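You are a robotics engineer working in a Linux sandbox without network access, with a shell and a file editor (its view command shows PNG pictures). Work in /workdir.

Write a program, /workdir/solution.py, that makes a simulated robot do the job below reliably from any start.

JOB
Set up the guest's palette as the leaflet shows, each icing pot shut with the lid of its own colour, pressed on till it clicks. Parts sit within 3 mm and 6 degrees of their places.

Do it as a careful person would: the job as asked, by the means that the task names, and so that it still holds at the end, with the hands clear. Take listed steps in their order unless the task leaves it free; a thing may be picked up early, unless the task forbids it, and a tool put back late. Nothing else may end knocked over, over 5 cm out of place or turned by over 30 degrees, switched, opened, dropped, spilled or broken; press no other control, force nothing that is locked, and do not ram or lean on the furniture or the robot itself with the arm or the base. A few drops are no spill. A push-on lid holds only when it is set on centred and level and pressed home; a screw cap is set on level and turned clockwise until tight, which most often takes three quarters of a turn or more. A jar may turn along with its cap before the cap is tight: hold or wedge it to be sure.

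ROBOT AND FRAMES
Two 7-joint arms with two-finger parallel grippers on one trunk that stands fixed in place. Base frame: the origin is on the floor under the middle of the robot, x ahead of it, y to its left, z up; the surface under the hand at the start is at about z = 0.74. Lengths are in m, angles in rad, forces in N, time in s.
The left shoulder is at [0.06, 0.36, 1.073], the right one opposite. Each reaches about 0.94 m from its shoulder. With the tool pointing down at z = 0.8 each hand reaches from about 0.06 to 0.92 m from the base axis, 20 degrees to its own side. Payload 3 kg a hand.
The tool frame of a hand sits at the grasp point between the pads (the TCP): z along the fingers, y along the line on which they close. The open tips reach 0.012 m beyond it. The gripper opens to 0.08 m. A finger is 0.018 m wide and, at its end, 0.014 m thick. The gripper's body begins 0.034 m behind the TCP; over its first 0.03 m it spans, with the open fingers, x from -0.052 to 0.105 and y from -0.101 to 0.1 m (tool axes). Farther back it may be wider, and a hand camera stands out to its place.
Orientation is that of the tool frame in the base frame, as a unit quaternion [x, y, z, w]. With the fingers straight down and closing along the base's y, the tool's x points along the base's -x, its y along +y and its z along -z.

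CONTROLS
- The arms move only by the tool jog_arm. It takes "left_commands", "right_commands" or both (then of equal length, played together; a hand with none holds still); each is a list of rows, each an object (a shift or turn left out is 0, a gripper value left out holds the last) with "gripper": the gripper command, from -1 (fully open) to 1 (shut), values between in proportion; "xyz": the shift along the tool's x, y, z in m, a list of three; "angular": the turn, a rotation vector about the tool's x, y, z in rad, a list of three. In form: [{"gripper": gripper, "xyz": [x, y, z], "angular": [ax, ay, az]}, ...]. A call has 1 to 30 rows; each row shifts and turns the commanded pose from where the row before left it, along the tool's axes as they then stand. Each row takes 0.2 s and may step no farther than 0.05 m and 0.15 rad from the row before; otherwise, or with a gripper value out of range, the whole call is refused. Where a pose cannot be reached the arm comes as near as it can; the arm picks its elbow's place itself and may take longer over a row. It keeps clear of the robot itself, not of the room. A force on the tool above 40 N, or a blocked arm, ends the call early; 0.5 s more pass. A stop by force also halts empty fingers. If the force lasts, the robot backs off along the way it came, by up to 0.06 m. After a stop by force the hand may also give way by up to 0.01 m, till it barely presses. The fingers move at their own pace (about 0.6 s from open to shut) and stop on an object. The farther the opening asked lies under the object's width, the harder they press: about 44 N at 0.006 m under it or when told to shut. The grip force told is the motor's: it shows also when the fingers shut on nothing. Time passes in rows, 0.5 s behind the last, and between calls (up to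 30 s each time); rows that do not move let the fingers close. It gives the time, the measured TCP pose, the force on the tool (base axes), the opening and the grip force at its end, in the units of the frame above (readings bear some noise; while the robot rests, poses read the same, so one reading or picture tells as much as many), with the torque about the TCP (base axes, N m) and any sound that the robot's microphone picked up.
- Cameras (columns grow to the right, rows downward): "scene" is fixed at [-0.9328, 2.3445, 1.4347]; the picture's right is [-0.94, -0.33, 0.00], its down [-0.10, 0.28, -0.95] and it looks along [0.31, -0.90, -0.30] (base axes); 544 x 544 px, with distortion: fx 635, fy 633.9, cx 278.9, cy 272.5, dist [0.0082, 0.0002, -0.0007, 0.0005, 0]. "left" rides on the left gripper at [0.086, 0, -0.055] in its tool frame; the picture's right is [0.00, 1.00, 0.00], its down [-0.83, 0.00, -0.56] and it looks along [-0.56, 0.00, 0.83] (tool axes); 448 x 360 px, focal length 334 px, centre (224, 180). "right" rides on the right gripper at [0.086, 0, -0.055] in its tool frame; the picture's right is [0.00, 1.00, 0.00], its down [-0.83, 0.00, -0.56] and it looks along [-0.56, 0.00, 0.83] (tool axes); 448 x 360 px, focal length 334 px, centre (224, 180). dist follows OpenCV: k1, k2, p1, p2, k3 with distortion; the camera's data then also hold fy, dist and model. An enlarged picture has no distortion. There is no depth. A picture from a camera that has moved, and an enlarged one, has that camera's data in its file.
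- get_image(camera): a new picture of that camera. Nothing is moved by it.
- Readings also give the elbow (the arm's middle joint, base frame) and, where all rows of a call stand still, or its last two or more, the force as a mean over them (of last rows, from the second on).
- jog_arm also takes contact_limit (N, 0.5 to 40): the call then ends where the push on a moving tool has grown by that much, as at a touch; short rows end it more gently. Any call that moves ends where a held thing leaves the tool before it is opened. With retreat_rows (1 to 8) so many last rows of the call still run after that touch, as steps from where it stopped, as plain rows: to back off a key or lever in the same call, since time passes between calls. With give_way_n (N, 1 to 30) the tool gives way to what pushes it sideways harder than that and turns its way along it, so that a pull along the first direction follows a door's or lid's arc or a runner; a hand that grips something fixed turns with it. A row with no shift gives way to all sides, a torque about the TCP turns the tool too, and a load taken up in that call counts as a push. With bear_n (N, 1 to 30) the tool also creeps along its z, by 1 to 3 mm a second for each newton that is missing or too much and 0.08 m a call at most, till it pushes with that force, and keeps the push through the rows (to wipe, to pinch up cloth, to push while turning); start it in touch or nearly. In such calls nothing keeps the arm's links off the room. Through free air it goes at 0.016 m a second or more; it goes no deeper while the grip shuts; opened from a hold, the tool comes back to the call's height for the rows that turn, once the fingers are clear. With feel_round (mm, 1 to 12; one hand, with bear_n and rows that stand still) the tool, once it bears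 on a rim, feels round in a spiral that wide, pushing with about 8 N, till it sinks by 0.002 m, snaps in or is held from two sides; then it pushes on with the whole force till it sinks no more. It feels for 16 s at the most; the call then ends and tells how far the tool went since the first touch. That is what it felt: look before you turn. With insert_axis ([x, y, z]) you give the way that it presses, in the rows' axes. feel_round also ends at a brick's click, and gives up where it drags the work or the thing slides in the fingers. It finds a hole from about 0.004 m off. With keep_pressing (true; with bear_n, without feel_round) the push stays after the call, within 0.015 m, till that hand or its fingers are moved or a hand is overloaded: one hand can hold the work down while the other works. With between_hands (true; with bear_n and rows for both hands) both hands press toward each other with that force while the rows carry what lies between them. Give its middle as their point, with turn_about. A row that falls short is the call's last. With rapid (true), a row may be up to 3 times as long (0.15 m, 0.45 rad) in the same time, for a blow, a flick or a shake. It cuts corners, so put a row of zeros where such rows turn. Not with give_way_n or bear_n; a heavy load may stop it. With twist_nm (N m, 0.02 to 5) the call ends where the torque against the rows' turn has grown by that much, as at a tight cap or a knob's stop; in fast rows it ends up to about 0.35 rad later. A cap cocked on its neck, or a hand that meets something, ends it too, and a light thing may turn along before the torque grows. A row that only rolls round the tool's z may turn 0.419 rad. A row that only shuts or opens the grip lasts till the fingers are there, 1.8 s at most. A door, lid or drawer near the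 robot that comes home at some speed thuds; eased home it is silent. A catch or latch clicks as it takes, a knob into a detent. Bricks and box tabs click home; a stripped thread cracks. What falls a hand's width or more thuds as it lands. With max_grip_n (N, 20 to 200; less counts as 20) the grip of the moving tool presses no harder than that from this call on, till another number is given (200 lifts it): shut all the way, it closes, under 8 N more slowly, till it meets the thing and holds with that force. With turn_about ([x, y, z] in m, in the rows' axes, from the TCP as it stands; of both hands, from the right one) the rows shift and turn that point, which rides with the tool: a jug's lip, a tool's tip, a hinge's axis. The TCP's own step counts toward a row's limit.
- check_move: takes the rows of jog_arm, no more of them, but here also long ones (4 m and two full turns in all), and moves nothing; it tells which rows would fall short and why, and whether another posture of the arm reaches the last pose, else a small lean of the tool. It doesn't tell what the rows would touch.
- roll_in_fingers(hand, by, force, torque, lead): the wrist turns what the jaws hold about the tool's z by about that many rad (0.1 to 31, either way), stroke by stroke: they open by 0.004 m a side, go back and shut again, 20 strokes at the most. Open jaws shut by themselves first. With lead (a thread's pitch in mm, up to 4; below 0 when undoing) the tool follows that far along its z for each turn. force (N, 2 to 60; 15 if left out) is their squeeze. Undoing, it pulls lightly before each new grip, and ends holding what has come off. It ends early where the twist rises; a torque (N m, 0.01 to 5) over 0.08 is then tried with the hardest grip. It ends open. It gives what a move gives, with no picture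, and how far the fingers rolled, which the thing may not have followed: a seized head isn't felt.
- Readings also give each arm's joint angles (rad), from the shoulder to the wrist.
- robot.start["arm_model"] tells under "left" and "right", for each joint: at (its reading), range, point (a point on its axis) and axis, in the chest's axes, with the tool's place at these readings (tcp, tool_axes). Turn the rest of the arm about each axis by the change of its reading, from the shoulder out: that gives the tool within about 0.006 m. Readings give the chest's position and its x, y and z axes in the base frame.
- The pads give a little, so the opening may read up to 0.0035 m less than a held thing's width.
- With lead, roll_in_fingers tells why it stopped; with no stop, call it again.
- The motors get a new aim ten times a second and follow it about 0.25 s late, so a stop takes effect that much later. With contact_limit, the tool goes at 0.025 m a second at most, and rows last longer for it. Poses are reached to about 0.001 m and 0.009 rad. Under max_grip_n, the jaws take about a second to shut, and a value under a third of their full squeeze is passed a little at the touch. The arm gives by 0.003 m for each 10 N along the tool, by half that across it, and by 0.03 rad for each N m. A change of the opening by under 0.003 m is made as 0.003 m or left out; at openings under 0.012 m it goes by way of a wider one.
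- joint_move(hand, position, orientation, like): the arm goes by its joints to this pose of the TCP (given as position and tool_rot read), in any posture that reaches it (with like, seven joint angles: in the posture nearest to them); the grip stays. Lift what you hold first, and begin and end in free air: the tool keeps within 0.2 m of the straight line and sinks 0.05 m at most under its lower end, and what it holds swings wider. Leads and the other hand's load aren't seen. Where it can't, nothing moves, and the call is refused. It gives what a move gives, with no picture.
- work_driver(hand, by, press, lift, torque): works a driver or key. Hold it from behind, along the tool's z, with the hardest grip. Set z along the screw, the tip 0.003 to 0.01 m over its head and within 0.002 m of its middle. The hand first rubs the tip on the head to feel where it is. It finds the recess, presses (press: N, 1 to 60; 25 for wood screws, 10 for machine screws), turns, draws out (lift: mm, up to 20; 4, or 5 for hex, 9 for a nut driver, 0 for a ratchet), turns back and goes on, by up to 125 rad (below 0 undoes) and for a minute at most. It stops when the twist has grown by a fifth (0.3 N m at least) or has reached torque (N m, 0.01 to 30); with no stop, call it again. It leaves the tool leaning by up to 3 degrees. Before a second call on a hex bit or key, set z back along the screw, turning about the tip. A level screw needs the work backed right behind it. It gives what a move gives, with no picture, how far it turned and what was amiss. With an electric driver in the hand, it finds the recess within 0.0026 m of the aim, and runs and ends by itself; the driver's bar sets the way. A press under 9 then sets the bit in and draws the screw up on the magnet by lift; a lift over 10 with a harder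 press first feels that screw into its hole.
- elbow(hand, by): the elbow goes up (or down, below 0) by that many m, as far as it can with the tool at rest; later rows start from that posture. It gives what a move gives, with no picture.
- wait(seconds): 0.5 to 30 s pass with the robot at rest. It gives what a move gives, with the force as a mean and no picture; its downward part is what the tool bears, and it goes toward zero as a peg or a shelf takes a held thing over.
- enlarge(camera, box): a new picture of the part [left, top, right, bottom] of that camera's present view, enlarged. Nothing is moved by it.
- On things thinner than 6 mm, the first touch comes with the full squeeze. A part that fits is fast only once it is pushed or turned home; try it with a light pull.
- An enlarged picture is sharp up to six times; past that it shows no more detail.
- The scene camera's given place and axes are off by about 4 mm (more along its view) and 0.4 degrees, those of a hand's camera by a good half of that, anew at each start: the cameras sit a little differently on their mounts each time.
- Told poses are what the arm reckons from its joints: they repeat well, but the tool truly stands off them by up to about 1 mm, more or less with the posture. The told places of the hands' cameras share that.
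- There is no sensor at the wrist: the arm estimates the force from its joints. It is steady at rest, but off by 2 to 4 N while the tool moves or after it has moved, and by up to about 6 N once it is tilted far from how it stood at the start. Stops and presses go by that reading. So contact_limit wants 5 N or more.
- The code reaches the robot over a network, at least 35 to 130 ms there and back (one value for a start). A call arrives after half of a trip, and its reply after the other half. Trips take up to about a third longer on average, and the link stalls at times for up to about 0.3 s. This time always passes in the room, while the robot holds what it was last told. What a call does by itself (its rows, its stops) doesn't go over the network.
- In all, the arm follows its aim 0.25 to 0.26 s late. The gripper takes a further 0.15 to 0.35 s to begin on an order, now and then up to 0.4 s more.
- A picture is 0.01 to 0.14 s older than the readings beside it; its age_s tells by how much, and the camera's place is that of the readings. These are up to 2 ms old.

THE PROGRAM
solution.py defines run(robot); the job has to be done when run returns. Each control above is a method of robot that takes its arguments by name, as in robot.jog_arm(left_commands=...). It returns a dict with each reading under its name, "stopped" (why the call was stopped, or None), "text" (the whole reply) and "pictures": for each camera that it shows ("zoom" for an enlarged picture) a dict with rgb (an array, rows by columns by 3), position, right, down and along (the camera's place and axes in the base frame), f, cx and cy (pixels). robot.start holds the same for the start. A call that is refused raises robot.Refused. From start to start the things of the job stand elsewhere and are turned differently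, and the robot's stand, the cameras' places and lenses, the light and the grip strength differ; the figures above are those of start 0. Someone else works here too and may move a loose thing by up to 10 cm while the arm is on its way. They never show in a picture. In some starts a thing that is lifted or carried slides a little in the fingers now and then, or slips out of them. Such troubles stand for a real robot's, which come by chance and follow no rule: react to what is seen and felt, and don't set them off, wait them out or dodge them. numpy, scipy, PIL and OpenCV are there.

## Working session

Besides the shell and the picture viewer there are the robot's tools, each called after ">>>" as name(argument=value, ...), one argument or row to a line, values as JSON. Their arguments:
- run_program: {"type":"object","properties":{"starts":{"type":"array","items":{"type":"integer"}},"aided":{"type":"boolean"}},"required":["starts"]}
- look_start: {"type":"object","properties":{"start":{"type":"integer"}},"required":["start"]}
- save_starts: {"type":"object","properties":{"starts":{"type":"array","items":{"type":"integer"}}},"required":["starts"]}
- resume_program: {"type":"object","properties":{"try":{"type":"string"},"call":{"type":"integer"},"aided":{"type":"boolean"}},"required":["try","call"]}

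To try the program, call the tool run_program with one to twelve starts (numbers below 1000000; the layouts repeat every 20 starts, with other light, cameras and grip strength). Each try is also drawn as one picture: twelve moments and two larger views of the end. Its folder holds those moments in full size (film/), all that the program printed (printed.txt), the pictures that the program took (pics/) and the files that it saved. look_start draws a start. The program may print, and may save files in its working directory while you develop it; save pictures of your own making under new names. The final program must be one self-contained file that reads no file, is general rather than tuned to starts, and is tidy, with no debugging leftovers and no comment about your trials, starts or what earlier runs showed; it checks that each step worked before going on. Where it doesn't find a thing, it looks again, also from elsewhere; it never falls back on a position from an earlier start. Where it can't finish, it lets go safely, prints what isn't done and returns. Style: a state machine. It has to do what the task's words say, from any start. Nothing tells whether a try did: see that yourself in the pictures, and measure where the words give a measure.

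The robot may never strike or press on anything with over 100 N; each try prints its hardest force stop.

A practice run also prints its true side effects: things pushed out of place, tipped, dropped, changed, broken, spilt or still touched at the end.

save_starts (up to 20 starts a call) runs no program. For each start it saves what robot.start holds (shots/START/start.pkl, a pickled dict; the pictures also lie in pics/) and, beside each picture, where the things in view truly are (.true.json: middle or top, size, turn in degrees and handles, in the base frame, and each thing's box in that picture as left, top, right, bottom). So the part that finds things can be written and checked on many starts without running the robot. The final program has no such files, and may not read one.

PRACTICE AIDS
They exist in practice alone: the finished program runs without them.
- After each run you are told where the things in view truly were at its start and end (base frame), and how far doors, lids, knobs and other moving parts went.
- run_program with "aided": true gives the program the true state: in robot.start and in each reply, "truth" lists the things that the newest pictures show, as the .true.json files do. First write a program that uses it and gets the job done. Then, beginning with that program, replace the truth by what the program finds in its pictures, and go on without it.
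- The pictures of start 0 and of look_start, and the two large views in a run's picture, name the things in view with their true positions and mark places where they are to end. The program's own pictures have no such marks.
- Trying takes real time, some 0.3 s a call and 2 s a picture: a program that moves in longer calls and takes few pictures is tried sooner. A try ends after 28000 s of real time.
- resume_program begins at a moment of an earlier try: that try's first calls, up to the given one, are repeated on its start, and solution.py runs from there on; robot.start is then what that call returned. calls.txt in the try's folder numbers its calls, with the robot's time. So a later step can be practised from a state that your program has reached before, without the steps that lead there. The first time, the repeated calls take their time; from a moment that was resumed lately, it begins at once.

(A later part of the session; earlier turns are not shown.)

>>> run_program(
  starts=[4,6,7,8,9,10,11,12,13],
  aided=true,
)

```text
start 4: the program ran to its end; ended at 327 s after 231 calls; force stops 0; side effects: none; picture: runs/012_start4/film.png
truly, at the start (base frame, m): welled palette middle [0.468, -0.008, 0.757], turned -90.0 degrees; icing pot middle [0.309, 0.113, 0.757], turned 98.0 degrees; icing pot middle [0.415, 0.244, 0.757], turned -142.0 degrees; icing pot middle [0.324, 0.261, 0.757], turned -174.0 degrees; icing pot middle [0.61, 0.262, 0.757], turned -22.0 degrees; icing pot middle [0.301, 0.186, 0.757], turned 115.0 degrees; sprinkle shaker middle [0.486, 0.27, 0.77], turned 116.0 degrees; sprinkle shaker middle [0.62, 0.06, 0.77], turned -103.0 degrees; round brush middle [0.576, -0.214, 0.813], turned -90.0 degrees;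 flat brush middle [0.576, -0.266, 0.806], turned -90.0 degrees; pot lid middle [0.657, -0.347, 0.745], turned -167.0 degrees; pot lid middle [0.671, -0.271, 0.745], turned -112.0 degrees; pot lid middle [0.381, -0.32, 0.745], turned -103.0 degrees; pot lid middle [0.427, -0.219, 0.745], turned -164.0 degrees; pot lid middle [0.501, -0.226, 0.745], turned -84.0 degrees; brush block middle [0.576, -0.24, 0.756], turned -90.0 degrees
truly, at the end (base frame, m): welled palette middle [0.468, -0.008, 0.757], turned -90.0 degrees; icing pot middle [0.549, -0.034, 0.76], turned 99.0 degrees; icing pot middle [0.527, -0.094, 0.76], turned -50.0 degrees; icing pot middle [0.477, -0.128, 0.76], turned -137.0 degrees; icing pot middle [0.421, -0.107, 0.76], turned -173.0 degrees; icing pot middle [0.391, -0.052, 0.76], turned -21.0 degrees; icing pot middle [0.386, 0.012, 0.76], turned 119.0 degrees; sprinkle shaker middle [0.486, 0.27, 0.77], turned 116.0 degrees; sprinkle shaker middle [0.62, 0.06, 0.77], turned -103.0 degrees; round brush middle [0.576, -0.214, 0.813], turned -90.0 degrees; flat brush middle [0.576, -0.266, 0.806], turned -90.0 degrees; pot lid middle [0.657, -0.347, 0.745], turned -167.0 degrees; pot lid middle [0.671, -0.271, 0.745], turned -112.0 degrees; pot lid middle [0.303, -0.315, 0.745], turned -67.0 degrees; pot lid middle [0.381, -0.32, 0.745], turned -103.0 degrees; pot lid middle [0.427, -0.219, 0.745], turned -164.0 degrees
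The green pot has slipped out of the fingers.
Too many tries at CARRY for the teal lid.
Not done: teal lid, orange lid, purple lid, green lid, pink lid, yellow lid, white shaker, black shaker, red brush, blue brush.

start 6: the program ran to its end; ended at 588 s after 395 calls; force stops 0; side effects: none; picture: runs/012_start6/film.png
truly, at the start (base frame, m): welled palette middle [0.62, -0.045, 0.757], turned -90.0 degrees; icing pot middle [0.504, 0.162, 0.757], turned 174.0 degrees; icing pot middle [0.439, -0.07, 0.757], turned 85.0 degrees; icing pot middle [0.641, 0.187, 0.757], turned -40.0 degrees; icing pot middle [0.46, 0.236, 0.757], turned -23.0 degrees; icing pot middle [0.845, 0.239, 0.757], turned -133.0 degrees; icing pot middle [0.437, 0.08, 0.757], turned 99.0 degrees; sprinkle shaker middle [0.807, 0.118, 0.77], turned -152.0 degrees; sprinkle shaker middle [0.776, 0.202, 0.77], turned -112.0 degrees; round brush middle [0.753, -0.262, 0.813], turned -97.0 degrees; flat brush middle [0.747, -0.314, 0.806], turned -97.0 degrees; pot lid middle [0.449, 0.009, 0.745], turned 0.0 degrees; pot lid middle [0.849, -0.302, 0.745], turned 146.0 degrees; pot lid middle [0.592, -0.384, 0.745], turned 37.0 degrees; pot lid middle [0.507, -0.251, 0.745], turned 134.0 degrees; pot lid middle [0.465, -0.383, 0.745], turned -159.0 degrees
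truly, at the end (base frame, m): welled palette middle [0.622, -0.045, 0.757], turned -90.0 degrees; icing pot middle [0.703, -0.071, 0.76], turned 174.0 degrees; icing pot middle [0.681, -0.13, 0.76], turned 85.0 degrees; icing pot middle [0.631, -0.166, 0.76], turned -40.0 degrees; icing pot middle [0.574, -0.143, 0.76], turned -23.0 degrees; icing pot middle [0.541, -0.025, 0.76], turned 100.0 degrees; sprinkle shaker middle [0.639, -0.085, 0.773], turned -152.0 degrees; sprinkle shaker middle [0.592, -0.059, 0.773], turned -98.0 degrees; round brush middle [0.56, 0.032, 0.812], turned -97.0 degrees; flat brush middle [0.589, 0.072, 0.806], turned -89.0 degrees; pot lid middle [0.703, -0.071, 0.775], turned 7.0 degrees; pot lid middle [0.681, -0.13, 0.775], turned 25.0 degrees; pot lid middle [0.631, -0.166, 0.775], turned 37.0 degrees; pot lid middle [0.574, -0.143, 0.775], turned 96.0 degrees; pot lid middle [0.545, -0.088, 0.775], turned -114.0 degrees; pot lid middle [0.541, -0.025, 0.775], turned 155.0 degrees
The palette is set up.

start 7: the program ran to its end; ended at 449 s after 323 calls; force stops 0; side effects: kit flat is still touched; picture: runs/012_start7/film.png
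truly, at the start (base frame, m): welled palette middle [0.62, -0.145, 0.757], turned -90.0 degrees; icing pot middle [0.638, 0.096, 0.757], turned -141.0 degrees; icing pot middle [0.474, 0.049, 0.757], turned 80.0 degrees; icing pot middle [0.553, 0.067, 0.757], turned -96.0 degrees; icing pot middle [0.431, 0.129, 0.757], turned -71.0 degrees; icing pot middle [0.538, 0.138, 0.757], turned -36.0 degrees; icing pot middle [0.782, 0.001, 0.757], turned 44.0 degrees; sprinkle shaker middle [0.622, 0.166, 0.77], turned 160.0 degrees; sprinkle shaker middle [0.825, 0.119, 0.77], turned 130.0 degrees; round brush middle [0.733, -0.348, 0.813], turned -98.0 degrees; flat brush middle [0.726, -0.4, 0.806], turned -98.0 degrees; pot lid middle [0.493, -0.444, 0.745], turned 77.0 degrees; pot lid middle [0.87, -0.451, 0.745], turned 75.0 degrees; pot lid middle [0.458, -0.234, 0.745], turned 150.0 degrees; pot lid middle [0.498, -0.354, 0.745], turned 49.0 degrees; pot lid middle [0.448, -0.071, 0.745], turned -133.0 degrees
truly, at the end (base frame, m): welled palette middle [0.621, -0.142, 0.757], turned -90.0 degrees; icing pot middle [0.702, -0.168, 0.76], turned -149.0 degrees; icing pot middle [0.68, -0.228, 0.76], turned 80.0 degrees; icing pot middle [0.63, -0.262, 0.76], turned -96.0 degrees; icing pot middle [0.573, -0.24, 0.76], turned -128.0 degrees; icing pot middle [0.544, -0.185, 0.76], turned -36.0 degrees; sprinkle shaker middle [0.591, -0.157, 0.773], turned 137.0 degrees; round brush middle [0.733, -0.348, 0.813], turned -98.0 degrees; flat brush middle [0.59, -0.026, 0.861], turned 90.0 degrees; pot lid middle [0.702, -0.168, 0.775], turned 84.0 degrees; pot lid middle [0.68, -0.228, 0.775], turned 76.0 degrees; pot lid middle [0.63, -0.262, 0.775],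 turned 150.0 degrees; pot lid middle [0.573, -0.24, 0.775], turned 29.0 degrees; pot lid middle [0.544, -0.185, 0.775], turned -81.0 degrees; pot lid middle [0.539, -0.122, 0.775], turned 125.0 degrees; leaflet middle [0.943, -0.169, 0.873], turned -96.0 degrees

  File "solution.py", line 530, in hold_in
    best = changes[np.argmax(self.match(view, changes, 2.0))]
                             ~~~~~~~~~~^^^^^^^^^^^^^^^^^^^^
  File "solution.py", line 525, in match
    return described(view, pixels) @ described(self.view, self.pixels[None])[0]
           ~~~~~~~~~^^^^^^^^^^^^^^
  File "solution.py", line 520, in described
    grain = cv2.remap(view.grain(blur), pixels.astype(np.float32), None, cv2.INTER_LINEAR)
cv2.error: OpenCV(4.12.0) /io/opencv/modules/imgproc/src/imgwarp.cpp:1703: error: (-215:Assertion failed) !_map1.empty() in function 'remap'

start 8: the program ran to its end; ended at 639 s after 424 calls; force stops 0; side effects: none; picture: runs/012_start8/film.png
truly, at the start (base frame, m): welled palette middle [0.61, -0.087, 0.757], turned -96.0 degrees; icing pot middle [0.501, 0.198, 0.757], turned 87.0 degrees; icing pot middle [0.416, 0.14, 0.757], turned 95.0 degrees; icing pot middle [0.797, 0.132, 0.757], turned 163.0 degrees; icing pot middle [0.422, -0.065, 0.757], turned 60.0 degrees; icing pot middle [0.427, 0.069, 0.757], turned -152.0 degrees; icing pot middle [0.377, -0.132, 0.757], turned 172.0 degrees; sprinkle shaker middle [0.568, 0.13, 0.77], turned -40.0 degrees; sprinkle shaker middle [0.696, 0.174, 0.77], turned -173.0 degrees; round brush middle [0.612, -0.306, 0.813], turned -93.0 degrees; flat brush middle [0.609, -0.358, 0.806], turned -93.0 degrees; pot lid middle [0.509, -0.405, 0.745], turned 79.0 degrees; pot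 lid middle [0.499, -0.297, 0.745], turned 160.0 degrees; pot lid middle [0.706, -0.311, 0.745], turned -132.0 degrees; pot lid middle [0.415, -0.221, 0.745], turned 41.0 degrees; pot lid middle [0.409, -0.413, 0.745], turned -98.0 degrees
truly, at the end (base frame, m): welled palette middle [0.613, -0.086, 0.757], turned -97.0 degrees; icing pot middle [0.69, -0.121, 0.76], turned 57.0 degrees; icing pot middle [0.661, -0.178, 0.76], turned 86.0 degrees; icing pot middle [0.607, -0.206, 0.76], turned 163.0 degrees; icing pot middle [0.553, -0.178, 0.76], turned 15.0 degrees; sprinkle shaker middle [0.625, -0.127, 0.773], turned -39.0 degrees; sprinkle shaker middle [0.581, -0.096, 0.773], turned -176.0 degrees; round brush middle [0.612, -0.306, 0.813], turned -93.0 degrees; pot lid middle [0.69, -0.121, 0.775], turned 79.0 degrees; pot lid middle [0.661, -0.178, 0.775], turned 160.0 degrees; pot lid middle [0.607, -0.206, 0.775], turned -132.0 degrees; pot lid middle [0.553, -0.178, 0.775], turned -11.0 degrees; pot lid middle [0.531, -0.119, 0.775], turned -52.0 degrees; roof biscuit middle [0.425, -0.561, 0.744], turned -88.0 degrees; roof biscuit middle [0.512, -0.559, 0.744], turned -92.0 degrees; wall biscuit middle [0.587, -0.56, 0.778], turned -90.0 degrees
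The white shaker has slipped out of the fingers.
The white shaker has slipped out of the fingers.
Too many tries at CARRY for the red brush.
Not done: red brush, blue brush.

start 9: the program ran to its end; ended at 472 s after 333 calls; force stops 0; side effects: kit flat is still touched; picture: runs/012_start9/film.png
truly, at the start (base frame, m): welled palette middle [0.472, -0.163, 0.757], turned -90.0 degrees; icing pot middle [0.483, 0.047, 0.757], turned -118.0 degrees; icing pot middle [0.396, 0.079, 0.757], turned 63.0 degrees; icing pot middle [0.595, 0.057, 0.757], turned -154.0 degrees; icing pot middle [0.322, 0.083, 0.757], turned -105.0 degrees; icing pot middle [0.313, 0.018, 0.757], turned 170.0 degrees; icing pot middle [0.645, -0.205, 0.757], turned -172.0 degrees; sprinkle shaker middle [0.688, 0.163, 0.77], turned -153.0 degrees; round brush middle [0.575, -0.359, 0.813], turned -90.0 degrees; flat brush middle [0.575, -0.411, 0.806], turned -90.0 degrees; pot lid middle [0.385, -0.394, 0.745], turned 64.0 degrees; pot lid middle [0.492, -0.399, 0.745], turned -68.0 degrees; pot lid middle [0.506, -0.489, 0.745], turned -79.0 degrees; pot lid middle [0.758, -0.416, 0.745], turned 119.0 degrees; wall biscuit middle [0.487, -0.61, 0.778], turned -90.0 degrees; brush block middle [0.575, -0.385, 0.756], turned -90.0 degrees
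truly, at the end (base frame, m): welled palette middle [0.471, -0.163, 0.757], turned -89.0 degrees; icing pot middle [0.552, -0.189, 0.76], turned -118.0 degrees; icing pot middle [0.53, -0.249, 0.76], turned 56.0 degrees; icing pot middle [0.481, -0.284, 0.76], turned -154.0 degrees; icing pot middle [0.424, -0.261, 0.76], turned -167.0 degrees; sprinkle shaker middle [0.489, -0.202, 0.773], turned -145.0 degrees; sprinkle shaker middle [0.442, -0.177, 0.773], turned -138.0 degrees; flat brush middle [0.439, -0.047, 0.861], turned 91.0 degrees; pot lid middle [0.552, -0.189, 0.775], turned 64.0 degrees; pot lid middle [0.53, -0.249, 0.775], turned -177.0 degrees; pot lid middle [0.481, -0.284, 0.775], turned -38.0 degrees; pot lid middle [0.424, -0.261, 0.775], turned -26.0 degrees; pot lid middle [0.394, -0.207, 0.775], turned -151.0 degrees; pot lid middle [0.389, -0.143, 0.775], turned 89.0 degrees; leaflet middle [0.812, -0.151, 0.873], turned -94.0 degrees; brush block middle [0.575, -0.385, 0.756], turned -90.0 degrees

  File "solution.py", line 530, in hold_in
    best = changes[np.argmax(self.match(view, changes, 2.0))]
                             ~~~~~~~~~~^^^^^^^^^^^^^^^^^^^^
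  File "solution.py", line 525, in match
    return described(view, pixels) @ described(self.view, self.pixels[None])[0]
           ~~~~~~~~~^^^^^^^^^^^^^^
  File "solution.py", line 520, in described
    grain = cv2.remap(view.grain(blur), pixels.astype(np.float32), None, cv2.INTER_LINEAR)
cv2.error: OpenCV(4.12.0) /io/opencv/modules/imgproc/src/imgwarp.cpp:1703: error: (-215:Assertion failed) !_map1.empty() in function 'remap'

start 10: the program ran to its end; ended at 658 s after 422 calls; force stops 0; side effects: none; picture: runs/012_start10/film.png
truly, at the start (base frame, m): welled palette middle [0.47, 0.005, 0.757], turned -90.0 degrees; icing pot middle [0.494, 0.221, 0.757], turned 109.0 degrees; icing pot middle [0.297, 0.092, 0.757], turned 151.0 degrees; icing pot middle [0.334, 0.202, 0.757], turned -80.0 degrees; icing pot middle [0.423, 0.286, 0.757], turned 7.0 degrees; icing pot middle [0.735, 0.259, 0.757], turned 136.0 degrees; icing pot middle [0.399, 0.205, 0.757], turned -171.0 degrees; sprinkle shaker middle [0.578, 0.2, 0.77], turned 122.0 degrees; sprinkle shaker middle [0.673, 0.287, 0.77], turned -179.0 degrees; round brush middle [0.559, -0.204, 0.813], turned -92.0 degrees; flat brush middle [0.557, -0.256, 0.806], turned -92.0 degrees; pot lid middle [0.596, -0.331, 0.745], turned -137.0 degrees; pot lid middle [0.299, -0.113, 0.745], turned 46.0 degrees; pot lid middle [0.448, -0.27, 0.745], turned -12.0 degrees; brush block middle [0.558, -0.23, 0.756], turned -92.0 degrees; gable biscuit middle [0.571, -0.46, 0.807], turned -90.0 degrees
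truly, at the end (base frame, m): welled palette middle [0.471, 0.004, 0.757], turned -90.0 degrees; icing pot middle [0.552, -0.022, 0.76], turned 109.0 degrees; icing pot middle [0.53, -0.082, 0.76], turned 143.0 degrees; icing pot middle [0.481, -0.117, 0.76], turned -79.0 degrees; icing pot middle [0.424, -0.094, 0.76], turned -1.0 degrees; sprinkle shaker middle [0.489, -0.036, 0.773], turned 122.0 degrees; sprinkle shaker middle [0.442, -0.01, 0.773], turned -155.0 degrees; round brush middle [0.409, 0.082, 0.812], turned -94.0 degrees; flat brush middle [0.438, 0.121, 0.806], turned -89.0 degrees; pot lid middle [0.552, -0.022, 0.775], turned 59.0 degrees; pot lid middle [0.53, -0.082, 0.775], turned 160.0 degrees; pot lid middle [0.481, -0.117, 0.775], turned -32.0 degrees; pot lid middle [0.424, -0.094, 0.775], turned 98.0 degrees; pot lid middle [0.394, -0.039, 0.775], turned 47.0 degrees; pot lid middle [0.389, 0.024, 0.775], turned -5.0 degrees; roof biscuit middle [0.325, -0.461, 0.744], turned -88.0 degrees
The white shaker has slipped out of the fingers.
The palette is set up.

start 11: the program ran to its end; ended at 540 s after 374 calls; force stops 0; side effects: none; picture: runs/012_start11/film.png
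truly, at the start (base frame, m): welled palette middle [0.47, -0.095, 0.757], turned -90.0 degrees; icing pot middle [0.317, -0.008, 0.757], turned -85.0 degrees; icing pot middle [0.303, -0.071, 0.757], turned 131.0 degrees; icing pot middle [0.356, 0.111, 0.757], turned -160.0 degrees; icing pot middle [0.582, 0.168, 0.757], turned -127.0 degrees; icing pot middle [0.628, 0.047, 0.757], turned 86.0 degrees; icing pot middle [0.288, 0.082, 0.757], turned -113.0 degrees; sprinkle shaker middle [0.662, -0.122, 0.77], turned -42.0 degrees; sprinkle shaker middle [0.724, 0.095, 0.77], turned -142.0 degrees; round brush middle [0.64, -0.313, 0.813], turned -111.0 degrees; flat brush middle [0.621, -0.362, 0.806], turned -111.0 degrees; pot lid middle [0.292, -0.435, 0.745], turned -180.0 degrees; pot lid middle [0.503, -0.388, 0.745], turned -118.0 degrees; pot lid middle [0.382, -0.423, 0.745], turned 132.0 degrees; pot lid middle [0.454, -0.309, 0.745], turned -155.0 degrees; pot lid middle [0.354, -0.294, 0.745], turned 21.0 degrees
truly, at the end (base frame, m): welled palette middle [0.47, -0.095, 0.757], turned -90.0 degrees; icing pot middle [0.55, -0.121, 0.76], turned -86.0 degrees; icing pot middle [0.529, -0.181, 0.76], turned 124.0 degrees; icing pot middle [0.479, -0.215, 0.76], turned -167.0 degrees; icing pot middle [0.422, -0.193, 0.76], turned -172.0 degrees; icing pot middle [0.393, -0.139, 0.76], turned 86.0 degrees; icing pot middle [0.387, -0.075, 0.76], turned -112.0 degrees; sprinkle shaker middle [0.487, -0.135, 0.773], turned -72.0 degrees; sprinkle shaker middle [0.44, -0.109, 0.773], turned -120.0 degrees; round brush middle [0.407, -0.018, 0.812], turned -101.0 degrees; flat brush middle [0.436, 0.022, 0.806], turned -89.0 degrees; pot lid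 middle [0.55, -0.121, 0.775], turned -142.0 degrees; pot lid middle [0.529, -0.181, 0.775], turned -118.0 degrees; pot lid middle [0.479, -0.215, 0.775], turned 132.0 degrees; pot lid middle [0.422, -0.193, 0.775], turned 135.0 degrees; pot lid middle [0.393, -0.139, 0.775], turned 52.0 degrees
The pink pot has slipped out of the fingers.
The palette is set up.

start 12: the program ran to its end; ended at 391 s after 524 calls; force stops 1, the hardest at 41 N; side effects: none; picture: runs/012_start12/film.png
truly, at the start (base frame, m): welled palette middle [0.488, 0.008, 0.757], turned -87.0 degrees; icing pot middle [0.316, 0.224, 0.757], turned 5.0 degrees; icing pot middle [0.303, 0.023, 0.757], turned 114.0 degrees; icing pot middle [0.576, 0.212, 0.757], turned 72.0 degrees; icing pot middle [0.315, 0.12, 0.757], turned -72.0 degrees; icing pot middle [0.503, 0.237, 0.757], turned 32.0 degrees; icing pot middle [0.427, 0.271, 0.757], turned 148.0 degrees; sprinkle shaker middle [0.357, 0.299, 0.77], turned 75.0 degrees; sprinkle shaker middle [0.576, 0.28, 0.77], turned -10.0 degrees; round brush middle [0.567, -0.211, 0.813], turned -104.0 degrees; flat brush middle [0.554, -0.262, 0.806], turned -104.0 degrees; pot lid middle [0.354, -0.274, 0.745], turned 83.0 degrees; pot lid middle [0.353, -0.341, 0.745], turned -87.0 degrees; pot lid middle [0.428, -0.211, 0.745], turned 94.0 degrees; pot lid middle [0.439, -0.348, 0.745], turned -98.0 degrees; gable biscuit middle [0.571, -0.46, 0.807], turned -90.0 degrees
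truly, at the end (base frame, m): welled palette middle [0.491, 0.008, 0.757], turned -88.0 degrees; icing pot middle [0.572, -0.016, 0.76], turned 5.0 degrees; icing pot middle [0.552, -0.076, 0.76], turned 112.0 degrees; icing pot middle [0.503, -0.113, 0.76], turned 72.0 degrees; icing pot middle [0.447, -0.092, 0.76], turned -72.0 degrees; icing pot middle [0.415, -0.038, 0.76], turned 32.0 degrees; icing pot middle [0.408, 0.026, 0.76], turned 148.0 degrees; sprinkle shaker middle [0.357, 0.299, 0.77], turned 75.0 degrees; sprinkle shaker middle [0.576, 0.28, 0.77], turned -10.0 degrees; round brush middle [0.567, -0.211, 0.813], turned -104.0 degrees; flat brush middle [0.554, -0.262, 0.806], turned -104.0 degrees; pot lid middle [0.354, -0.274, 0.745], turned 83.0 degrees; pot lid middle [0.353, -0.341, 0.745], turned -87.0 degrees; pot lid middle [0.428, -0.211, 0.745], turned 94.0 degrees; pot lid middle [0.313, -0.134, 0.745], turned 7.0 degrees; pot lid middle [0.439, -0.348, 0.745], turned -98.0 degrees
The yellow pot is not between the fingers as it should be.
No hand has a clear way to take the yellow pot.
No hand has a clear way to take the teal lid.
No hand has a clear way to take the teal lid.
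No hand has a clear way to take the teal lid.
No hand has a clear way to take the teal lid.
No hand has a clear way to take the teal lid.
Too many tries at PLAN for the teal lid.
Not done: teal lid, orange lid, purple lid, green lid, pink lid, yellow lid, white shaker, black shaker, red brush, blue brush.

start 13: the program ran to its end; ended at 493 s after 287 calls; force stops 2, the hardest at 48 N; side effects: none; picture: runs/012_start13/film.png
truly, at the start (base frame, m): welled palette middle [0.47, -0.095, 0.757], turned -90.0 degrees; icing pot middle [0.375, 0.132, 0.757], turned -82.0 degrees; icing pot middle [0.685, 0.179, 0.757], turned 42.0 degrees; icing pot middle [0.538, 0.102, 0.757], turned -84.0 degrees; icing pot middle [0.298, 0.094, 0.757], turned -62.0 degrees; icing pot middle [0.657, -0.084, 0.757], turned 89.0 degrees; icing pot middle [0.272, -0.115, 0.757], turned 143.0 degrees; sprinkle shaker middle [0.658, 0.062, 0.77], turned 109.0 degrees; sprinkle shaker middle [0.477, 0.135, 0.77], turned -128.0 degrees; round brush middle [0.616, -0.298, 0.813], turned -101.0 degrees; flat brush middle [0.607, -0.35, 0.806], turned -101.0 degrees; pot lid middle [0.31, -0.298, 0.745], turned -56.0 degrees; pot lid middle [0.31, -0.21, 0.745], turned -115.0 degrees; pot lid middle [0.3, -0.382, 0.745], turned -111.0 degrees; pot lid middle [0.504, -0.378, 0.745], turned 114.0 degrees; pot lid middle [0.386, -0.291, 0.745], turned 13.0 degrees
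truly, at the end (base frame, m): welled palette middle [0.47, -0.095, 0.757], turned -90.0 degrees; icing pot middle [0.532, 0.083, 0.76], turned 60.0 degrees; icing pot middle [0.529, -0.181, 0.76], turned 42.0 degrees; icing pot middle [0.478, -0.215, 0.76], turned -78.0 degrees; icing pot middle [0.298, 0.094, 0.757], turned -62.0 degrees; icing pot middle [0.657, -0.084, 0.757], turned 89.0 degrees; icing pot middle [0.272, -0.115, 0.757], turned 143.0 degrees; sprinkle shaker middle [0.658, 0.062, 0.77], turned 109.0 degrees; sprinkle shaker middle [0.477, 0.135, 0.77], turned -128.0 degrees; round brush middle [0.616, -0.298, 0.813], turned -101.0 degrees; flat brush middle [0.607, -0.35, 0.806], turned -101.0 degrees; pot lid middle [0.31, -0.298, 0.745], turned -56.0 degrees; pot lid middle [0.31, -0.21, 0.745], turned -115.0 degrees; pot lid middle [0.3, -0.382, 0.745], turned -111.0 degrees; pot lid middle [0.504, -0.378, 0.745], turned 114.0 degrees; pot lid middle [0.386, -0.291, 0.745], turned 13.0 degrees
The green pot has slipped out of the fingers.
The yellow pot has slipped out of the fingers.
The yellow pot is nowhere to be seen.
Not done: yellow pot, teal pot, orange pot, purple pot, teal lid, orange lid, purple lid, green lid, pink lid, yellow lid, white shaker, black shaker, red brush, blue brush.
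```

```bash
cd /workdir; for s in 4 8 10 11 13; do echo "== $s"; grep -E "\] grasp|hold#|held thing left|HEARD.*thud|slipped|  plan |SLID" runs/012_start$s/log.txt | grep -B3 -A4 "held thing left" | grep -vE "slipped|\] grasp" | sed 's/, /,/g; s/the held thing left the tool.*measured one/LEFT/' | cut -c1-140; done; echo; grep -h SLID runs/012_*/log.txt | sed 's/, /,/g'; grep -c "\] missed" runs/012_*/log.txt | tr '\n' ' '
```

```text
== 4
  plan right cost 3.30 tilt 0 yaw 60 60 at [415.7,245.0,740.0] spot None
  hold#60 by [-0.7,0.1,0.0] sup 0.81/70 w 0.0391 f 26.0 err [-0.7,0.5,0.1] tilt 0.1/0
  STOP 62 jog_arm {} stopped in row 5 (right hand): LEFT [[0.0,1.5,0.9]]
  plan right cost 3.10 tilt 0 yaw 60 60 at [407.9,205.1,740.0] spot None
  hold#78 by [0.3,0.1,0.0] sup 0.79/71 w 0.0389 f 25.8 err [-0.3,0.2,0.0] tilt 0.3/0
== 8
  plan left cost 0.83 tilt 0 yaw -15 -8 at [695.1,174.4,740.0] spot None
  hold#339 by [0.7,-0.2,0.0] sup 0.69/51 w 0.0304 f 24.4 err [-0.3,-0.9,-0.0] tilt 0.1/0
  STOP 341 jog_arm {} stopped in row 5 (left hand): LEFT [[0.5,0.5,0.3]]
  plan left cost 0.24 tilt 0 yaw -15 -8 at [693.4,167.5,740.0] spot None
  hold#355 by [0.9,-0.1,0.0] sup 0.76/50 w 0.0304 f 24.6 err [0.1,-0.2,-0.1] tilt 0.2/0
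  STOP 356 jog_arm {} stopped in row 2 (left hand): LEFT [[0.3,0.3,0.2]]
  plan left cost 0.23 tilt 0 yaw -15 -8 at [693.7,171.9,740.0] spot None
  hold#372 by [0.8,-0.5,0.0] sup 0.78/54 w 0.0301 f 24.6 err [0.1,-0.9,0.1] tilt 0.1/0
== 10
  plan left cost 0.94 tilt 0 yaw -22 0 at [672.8,285.6,740.0] spot None
  hold#280 by [0.1,-0.7,0.0] sup 0.77/53 w 0.0303 f 23.1 err [0.4,-0.2,0.3] tilt 0.4/0
  STOP 281 jog_arm {} stopped in row 2 (left hand): LEFT [[3.4,-0.7,-1.1]]
  plan left cost 0.94 tilt 0 yaw -22 0 at [677.8,295.7,740.0] spot None
  hold#351 by [1.4,-0.4,0.0] sup 0.83/46 w 0.0303 f 23.0 err [-0.1,-0.5,0.2] tilt 0.1/0
== 11
  plan right cost 2.58 tilt 0 yaw 52 45 at [303.5,-71.6,740.0] spot None
  hold#76 by [0.7,0.2,0.0] sup 0.82/73 w 0.0387 f 21.7 err [0.2,-0.2,-0.4] tilt 0.1/0
  STOP 77 jog_arm {} stopped in row 2 (right hand): LEFT [[1.5,0.1,-0.8]]
  plan right cost 2.58 tilt 0 yaw 52 45 at [303.2,-70.6,740.0] spot None
  hold#93 by [0.4,0.2,0.0] sup 0.79/72 w 0.0387 f 22.2 err [-0.5,-0.5,-0.3] tilt 0.2/0
== 13
  plan right cost 2.81 tilt 0 yaw 7 15 at [537.4,101.1,740.0] spot None
  hold#61 by [1.3,0.1,0.0] sup 0.75/69 w 0.039 f 24.2 err [-1.4,-0.5,-0.4] tilt 0.3/0
  STOP 63 jog_arm {} stopped in row 1 (right hand): LEFT [[-0.1,0.6,1.3]]
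  plan right cost 2.80 tilt 0 yaw 7 15 at [535.1,96.5,740.0] spot None
  hold#77 by [0.7,0.1,0.0] sup 0.74/69 w 0.039 f 23.0 err [-0.9,0.5,-0.2] tilt 0.4/0
--
  plan right cost 2.74 tilt 0 yaw 60 60 at [374.2,131.5,740.0] spot None
  hold#117 by [1.0,0.5,0.0] sup 0.79/67 w 0.0387 f 23.9 err [-1.7,-0.6,-0.0] tilt 0.2/0
  STOP 119 jog_arm {} stopped in row 8 (right hand): LEFT [[-1.0,0.0,0.9]]

  load#352 SLID by [0.0,0.0,-5.2] 17.2deg kin err [-0.8,-1.1,1.6] tilt 0.2/0 agr 0.46 err [-9.2,-9.5,-1.8] tilt 17.0/0
  load#354 SLID by [-1.0,0.0,3.3] -18.3deg kin err [-8.2,-8.4,-6.3] tilt 0.3/17 agr 0.52 err [-0.0,-0.3,-0.9] tilt 18.4/17
  load#356 SLID by [-0.1,0.0,-3.3] 17.0deg kin err [0.6,-0.5,-0.8] tilt 0.2/1 agr 0.46 err [-7.7,-8.8,-2.4] tilt 16.9/1
  load#358 SLID by [-0.9,0.0,3.2] -17.6deg kin err [-7.1,-8.3,-5.9] tilt 0.1/16 agr 0.50 err [0.9,-0.4,-0.9] tilt 17.5/16
  load#360 SLID by [-0.0,0.0,-0.5] 18.0deg kin err [-0.3,-0.2,-1.8] tilt 0.3/2 agr 0.47 err [-9.1,-9.0,-0.4] tilt 17.9/2
  load#362 SLID by [-0.1,0.0,0.2] -16.0deg kin err [-8.6,-8.8,-3.3] tilt 0.1/16 agr 0.48 err [-1.1,-0.8,-1.5] tilt 15.9/16
  load#199 SLID by [-0.0,0.0,0.2] -5.4deg kin err [0.2,-0.4,-0.7] tilt 0.2/5 agr 0.54 err [0.2,-0.4,-0.5] tilt 5.3/5
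  load#219 SLID by [-0.2,0.0,-0.2] 7.5deg kin err [0.8,-0.7,0.3] tilt 0.2/8 agr 0.60 err [0.6,-0.5,0.1] tilt 7.5/8
  load#227 SLID by [0.0,0.0,0.0] -7.2deg kin err [0.1,-1.1,-0.3] tilt 0.2/7 agr 0.55 err [0.2,-1.2,-0.3] tilt 7.0/7
  load#277 SLID by [-0.2,0.0,-0.0] 4.2deg kin err [0.3,0.6,-0.9] tilt 0.2/5 agr 0.47 err [0.2,0.4,-0.9] tilt 4.3/5
runs/012_start10/log.txt:0 runs/012_start11/log.txt:0 runs/012_start12/log.txt:0 runs/012_start13/log.txt:0 runs/012_start4/log.txt:7 runs/012_start6/log.txt:6 runs/012_start7/log.txt:0 runs/012_start8/log.txt:0 runs/012_start9/log.txt:3 
```

```bash
cd /workdir; ls; wc -l src/*.py; cat ed.py lg.sh build.py
```

```text
build.py
core.py
core_only.txt
dev.py
ed.py
geo.npy
geo.py
lg.sh
lib0.py
log.txt
mont.py
o1.txt
o2.txt
ortho.npy
pics
prof.py
refine_pal.py
runs
shots
solution.py
src
src_v1
start0
sv
t1.py
t2.py
t3.py
t4.py
t_find.py
t_st.py
tail.py
tail_probe.py
tv.py
v
  120 src/a_head.py
  421 src/b_vision.py
  123 src/c_find.py
   39 src/d_stereo.py
   93 src/e_scene.py
  271 src/f_hand.py
  420 src/g_job.py
 1487 total
def sub(f,a,b,n=1):
    s=open(f).read(); assert s.count(a)>=1,(f,a); open(f,'w').write(s.replace(a,b,n))
def between(f,a,b,new):
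    s=open(f).read(); i=s.index(a); j=s.index(b,i) if b else len(s); open(f,'w').write(s[:i]+new+s[j:])
A,B,C,D,E,F,G=['src/'+n+'.py' for n in 'a_head b_vision c_find d_stereo e_scene f_hand g_job'.split()]
#!/bin/bash
# lg.sh run pattern [lines] : log from first match of the pattern
awk -v p="$2" -v n=${3:-40} 'f||$0~p{f=1; if(c++<n) print}' runs/$1/log.txt | sed 's/, /,/g' | cut -c1-190
import glob,sys
src=''.join(open(f).read() for f in sorted(glob.glob('src/*.py')))
open('core.py','w').write(src)
tail=open(sys.argv[1]).read() if len(sys.argv)>1 else ''
open('solution.py' if len(sys.argv)>1 or '--final' in sys.argv else 'core_only.txt','w').write(src+tail)
```

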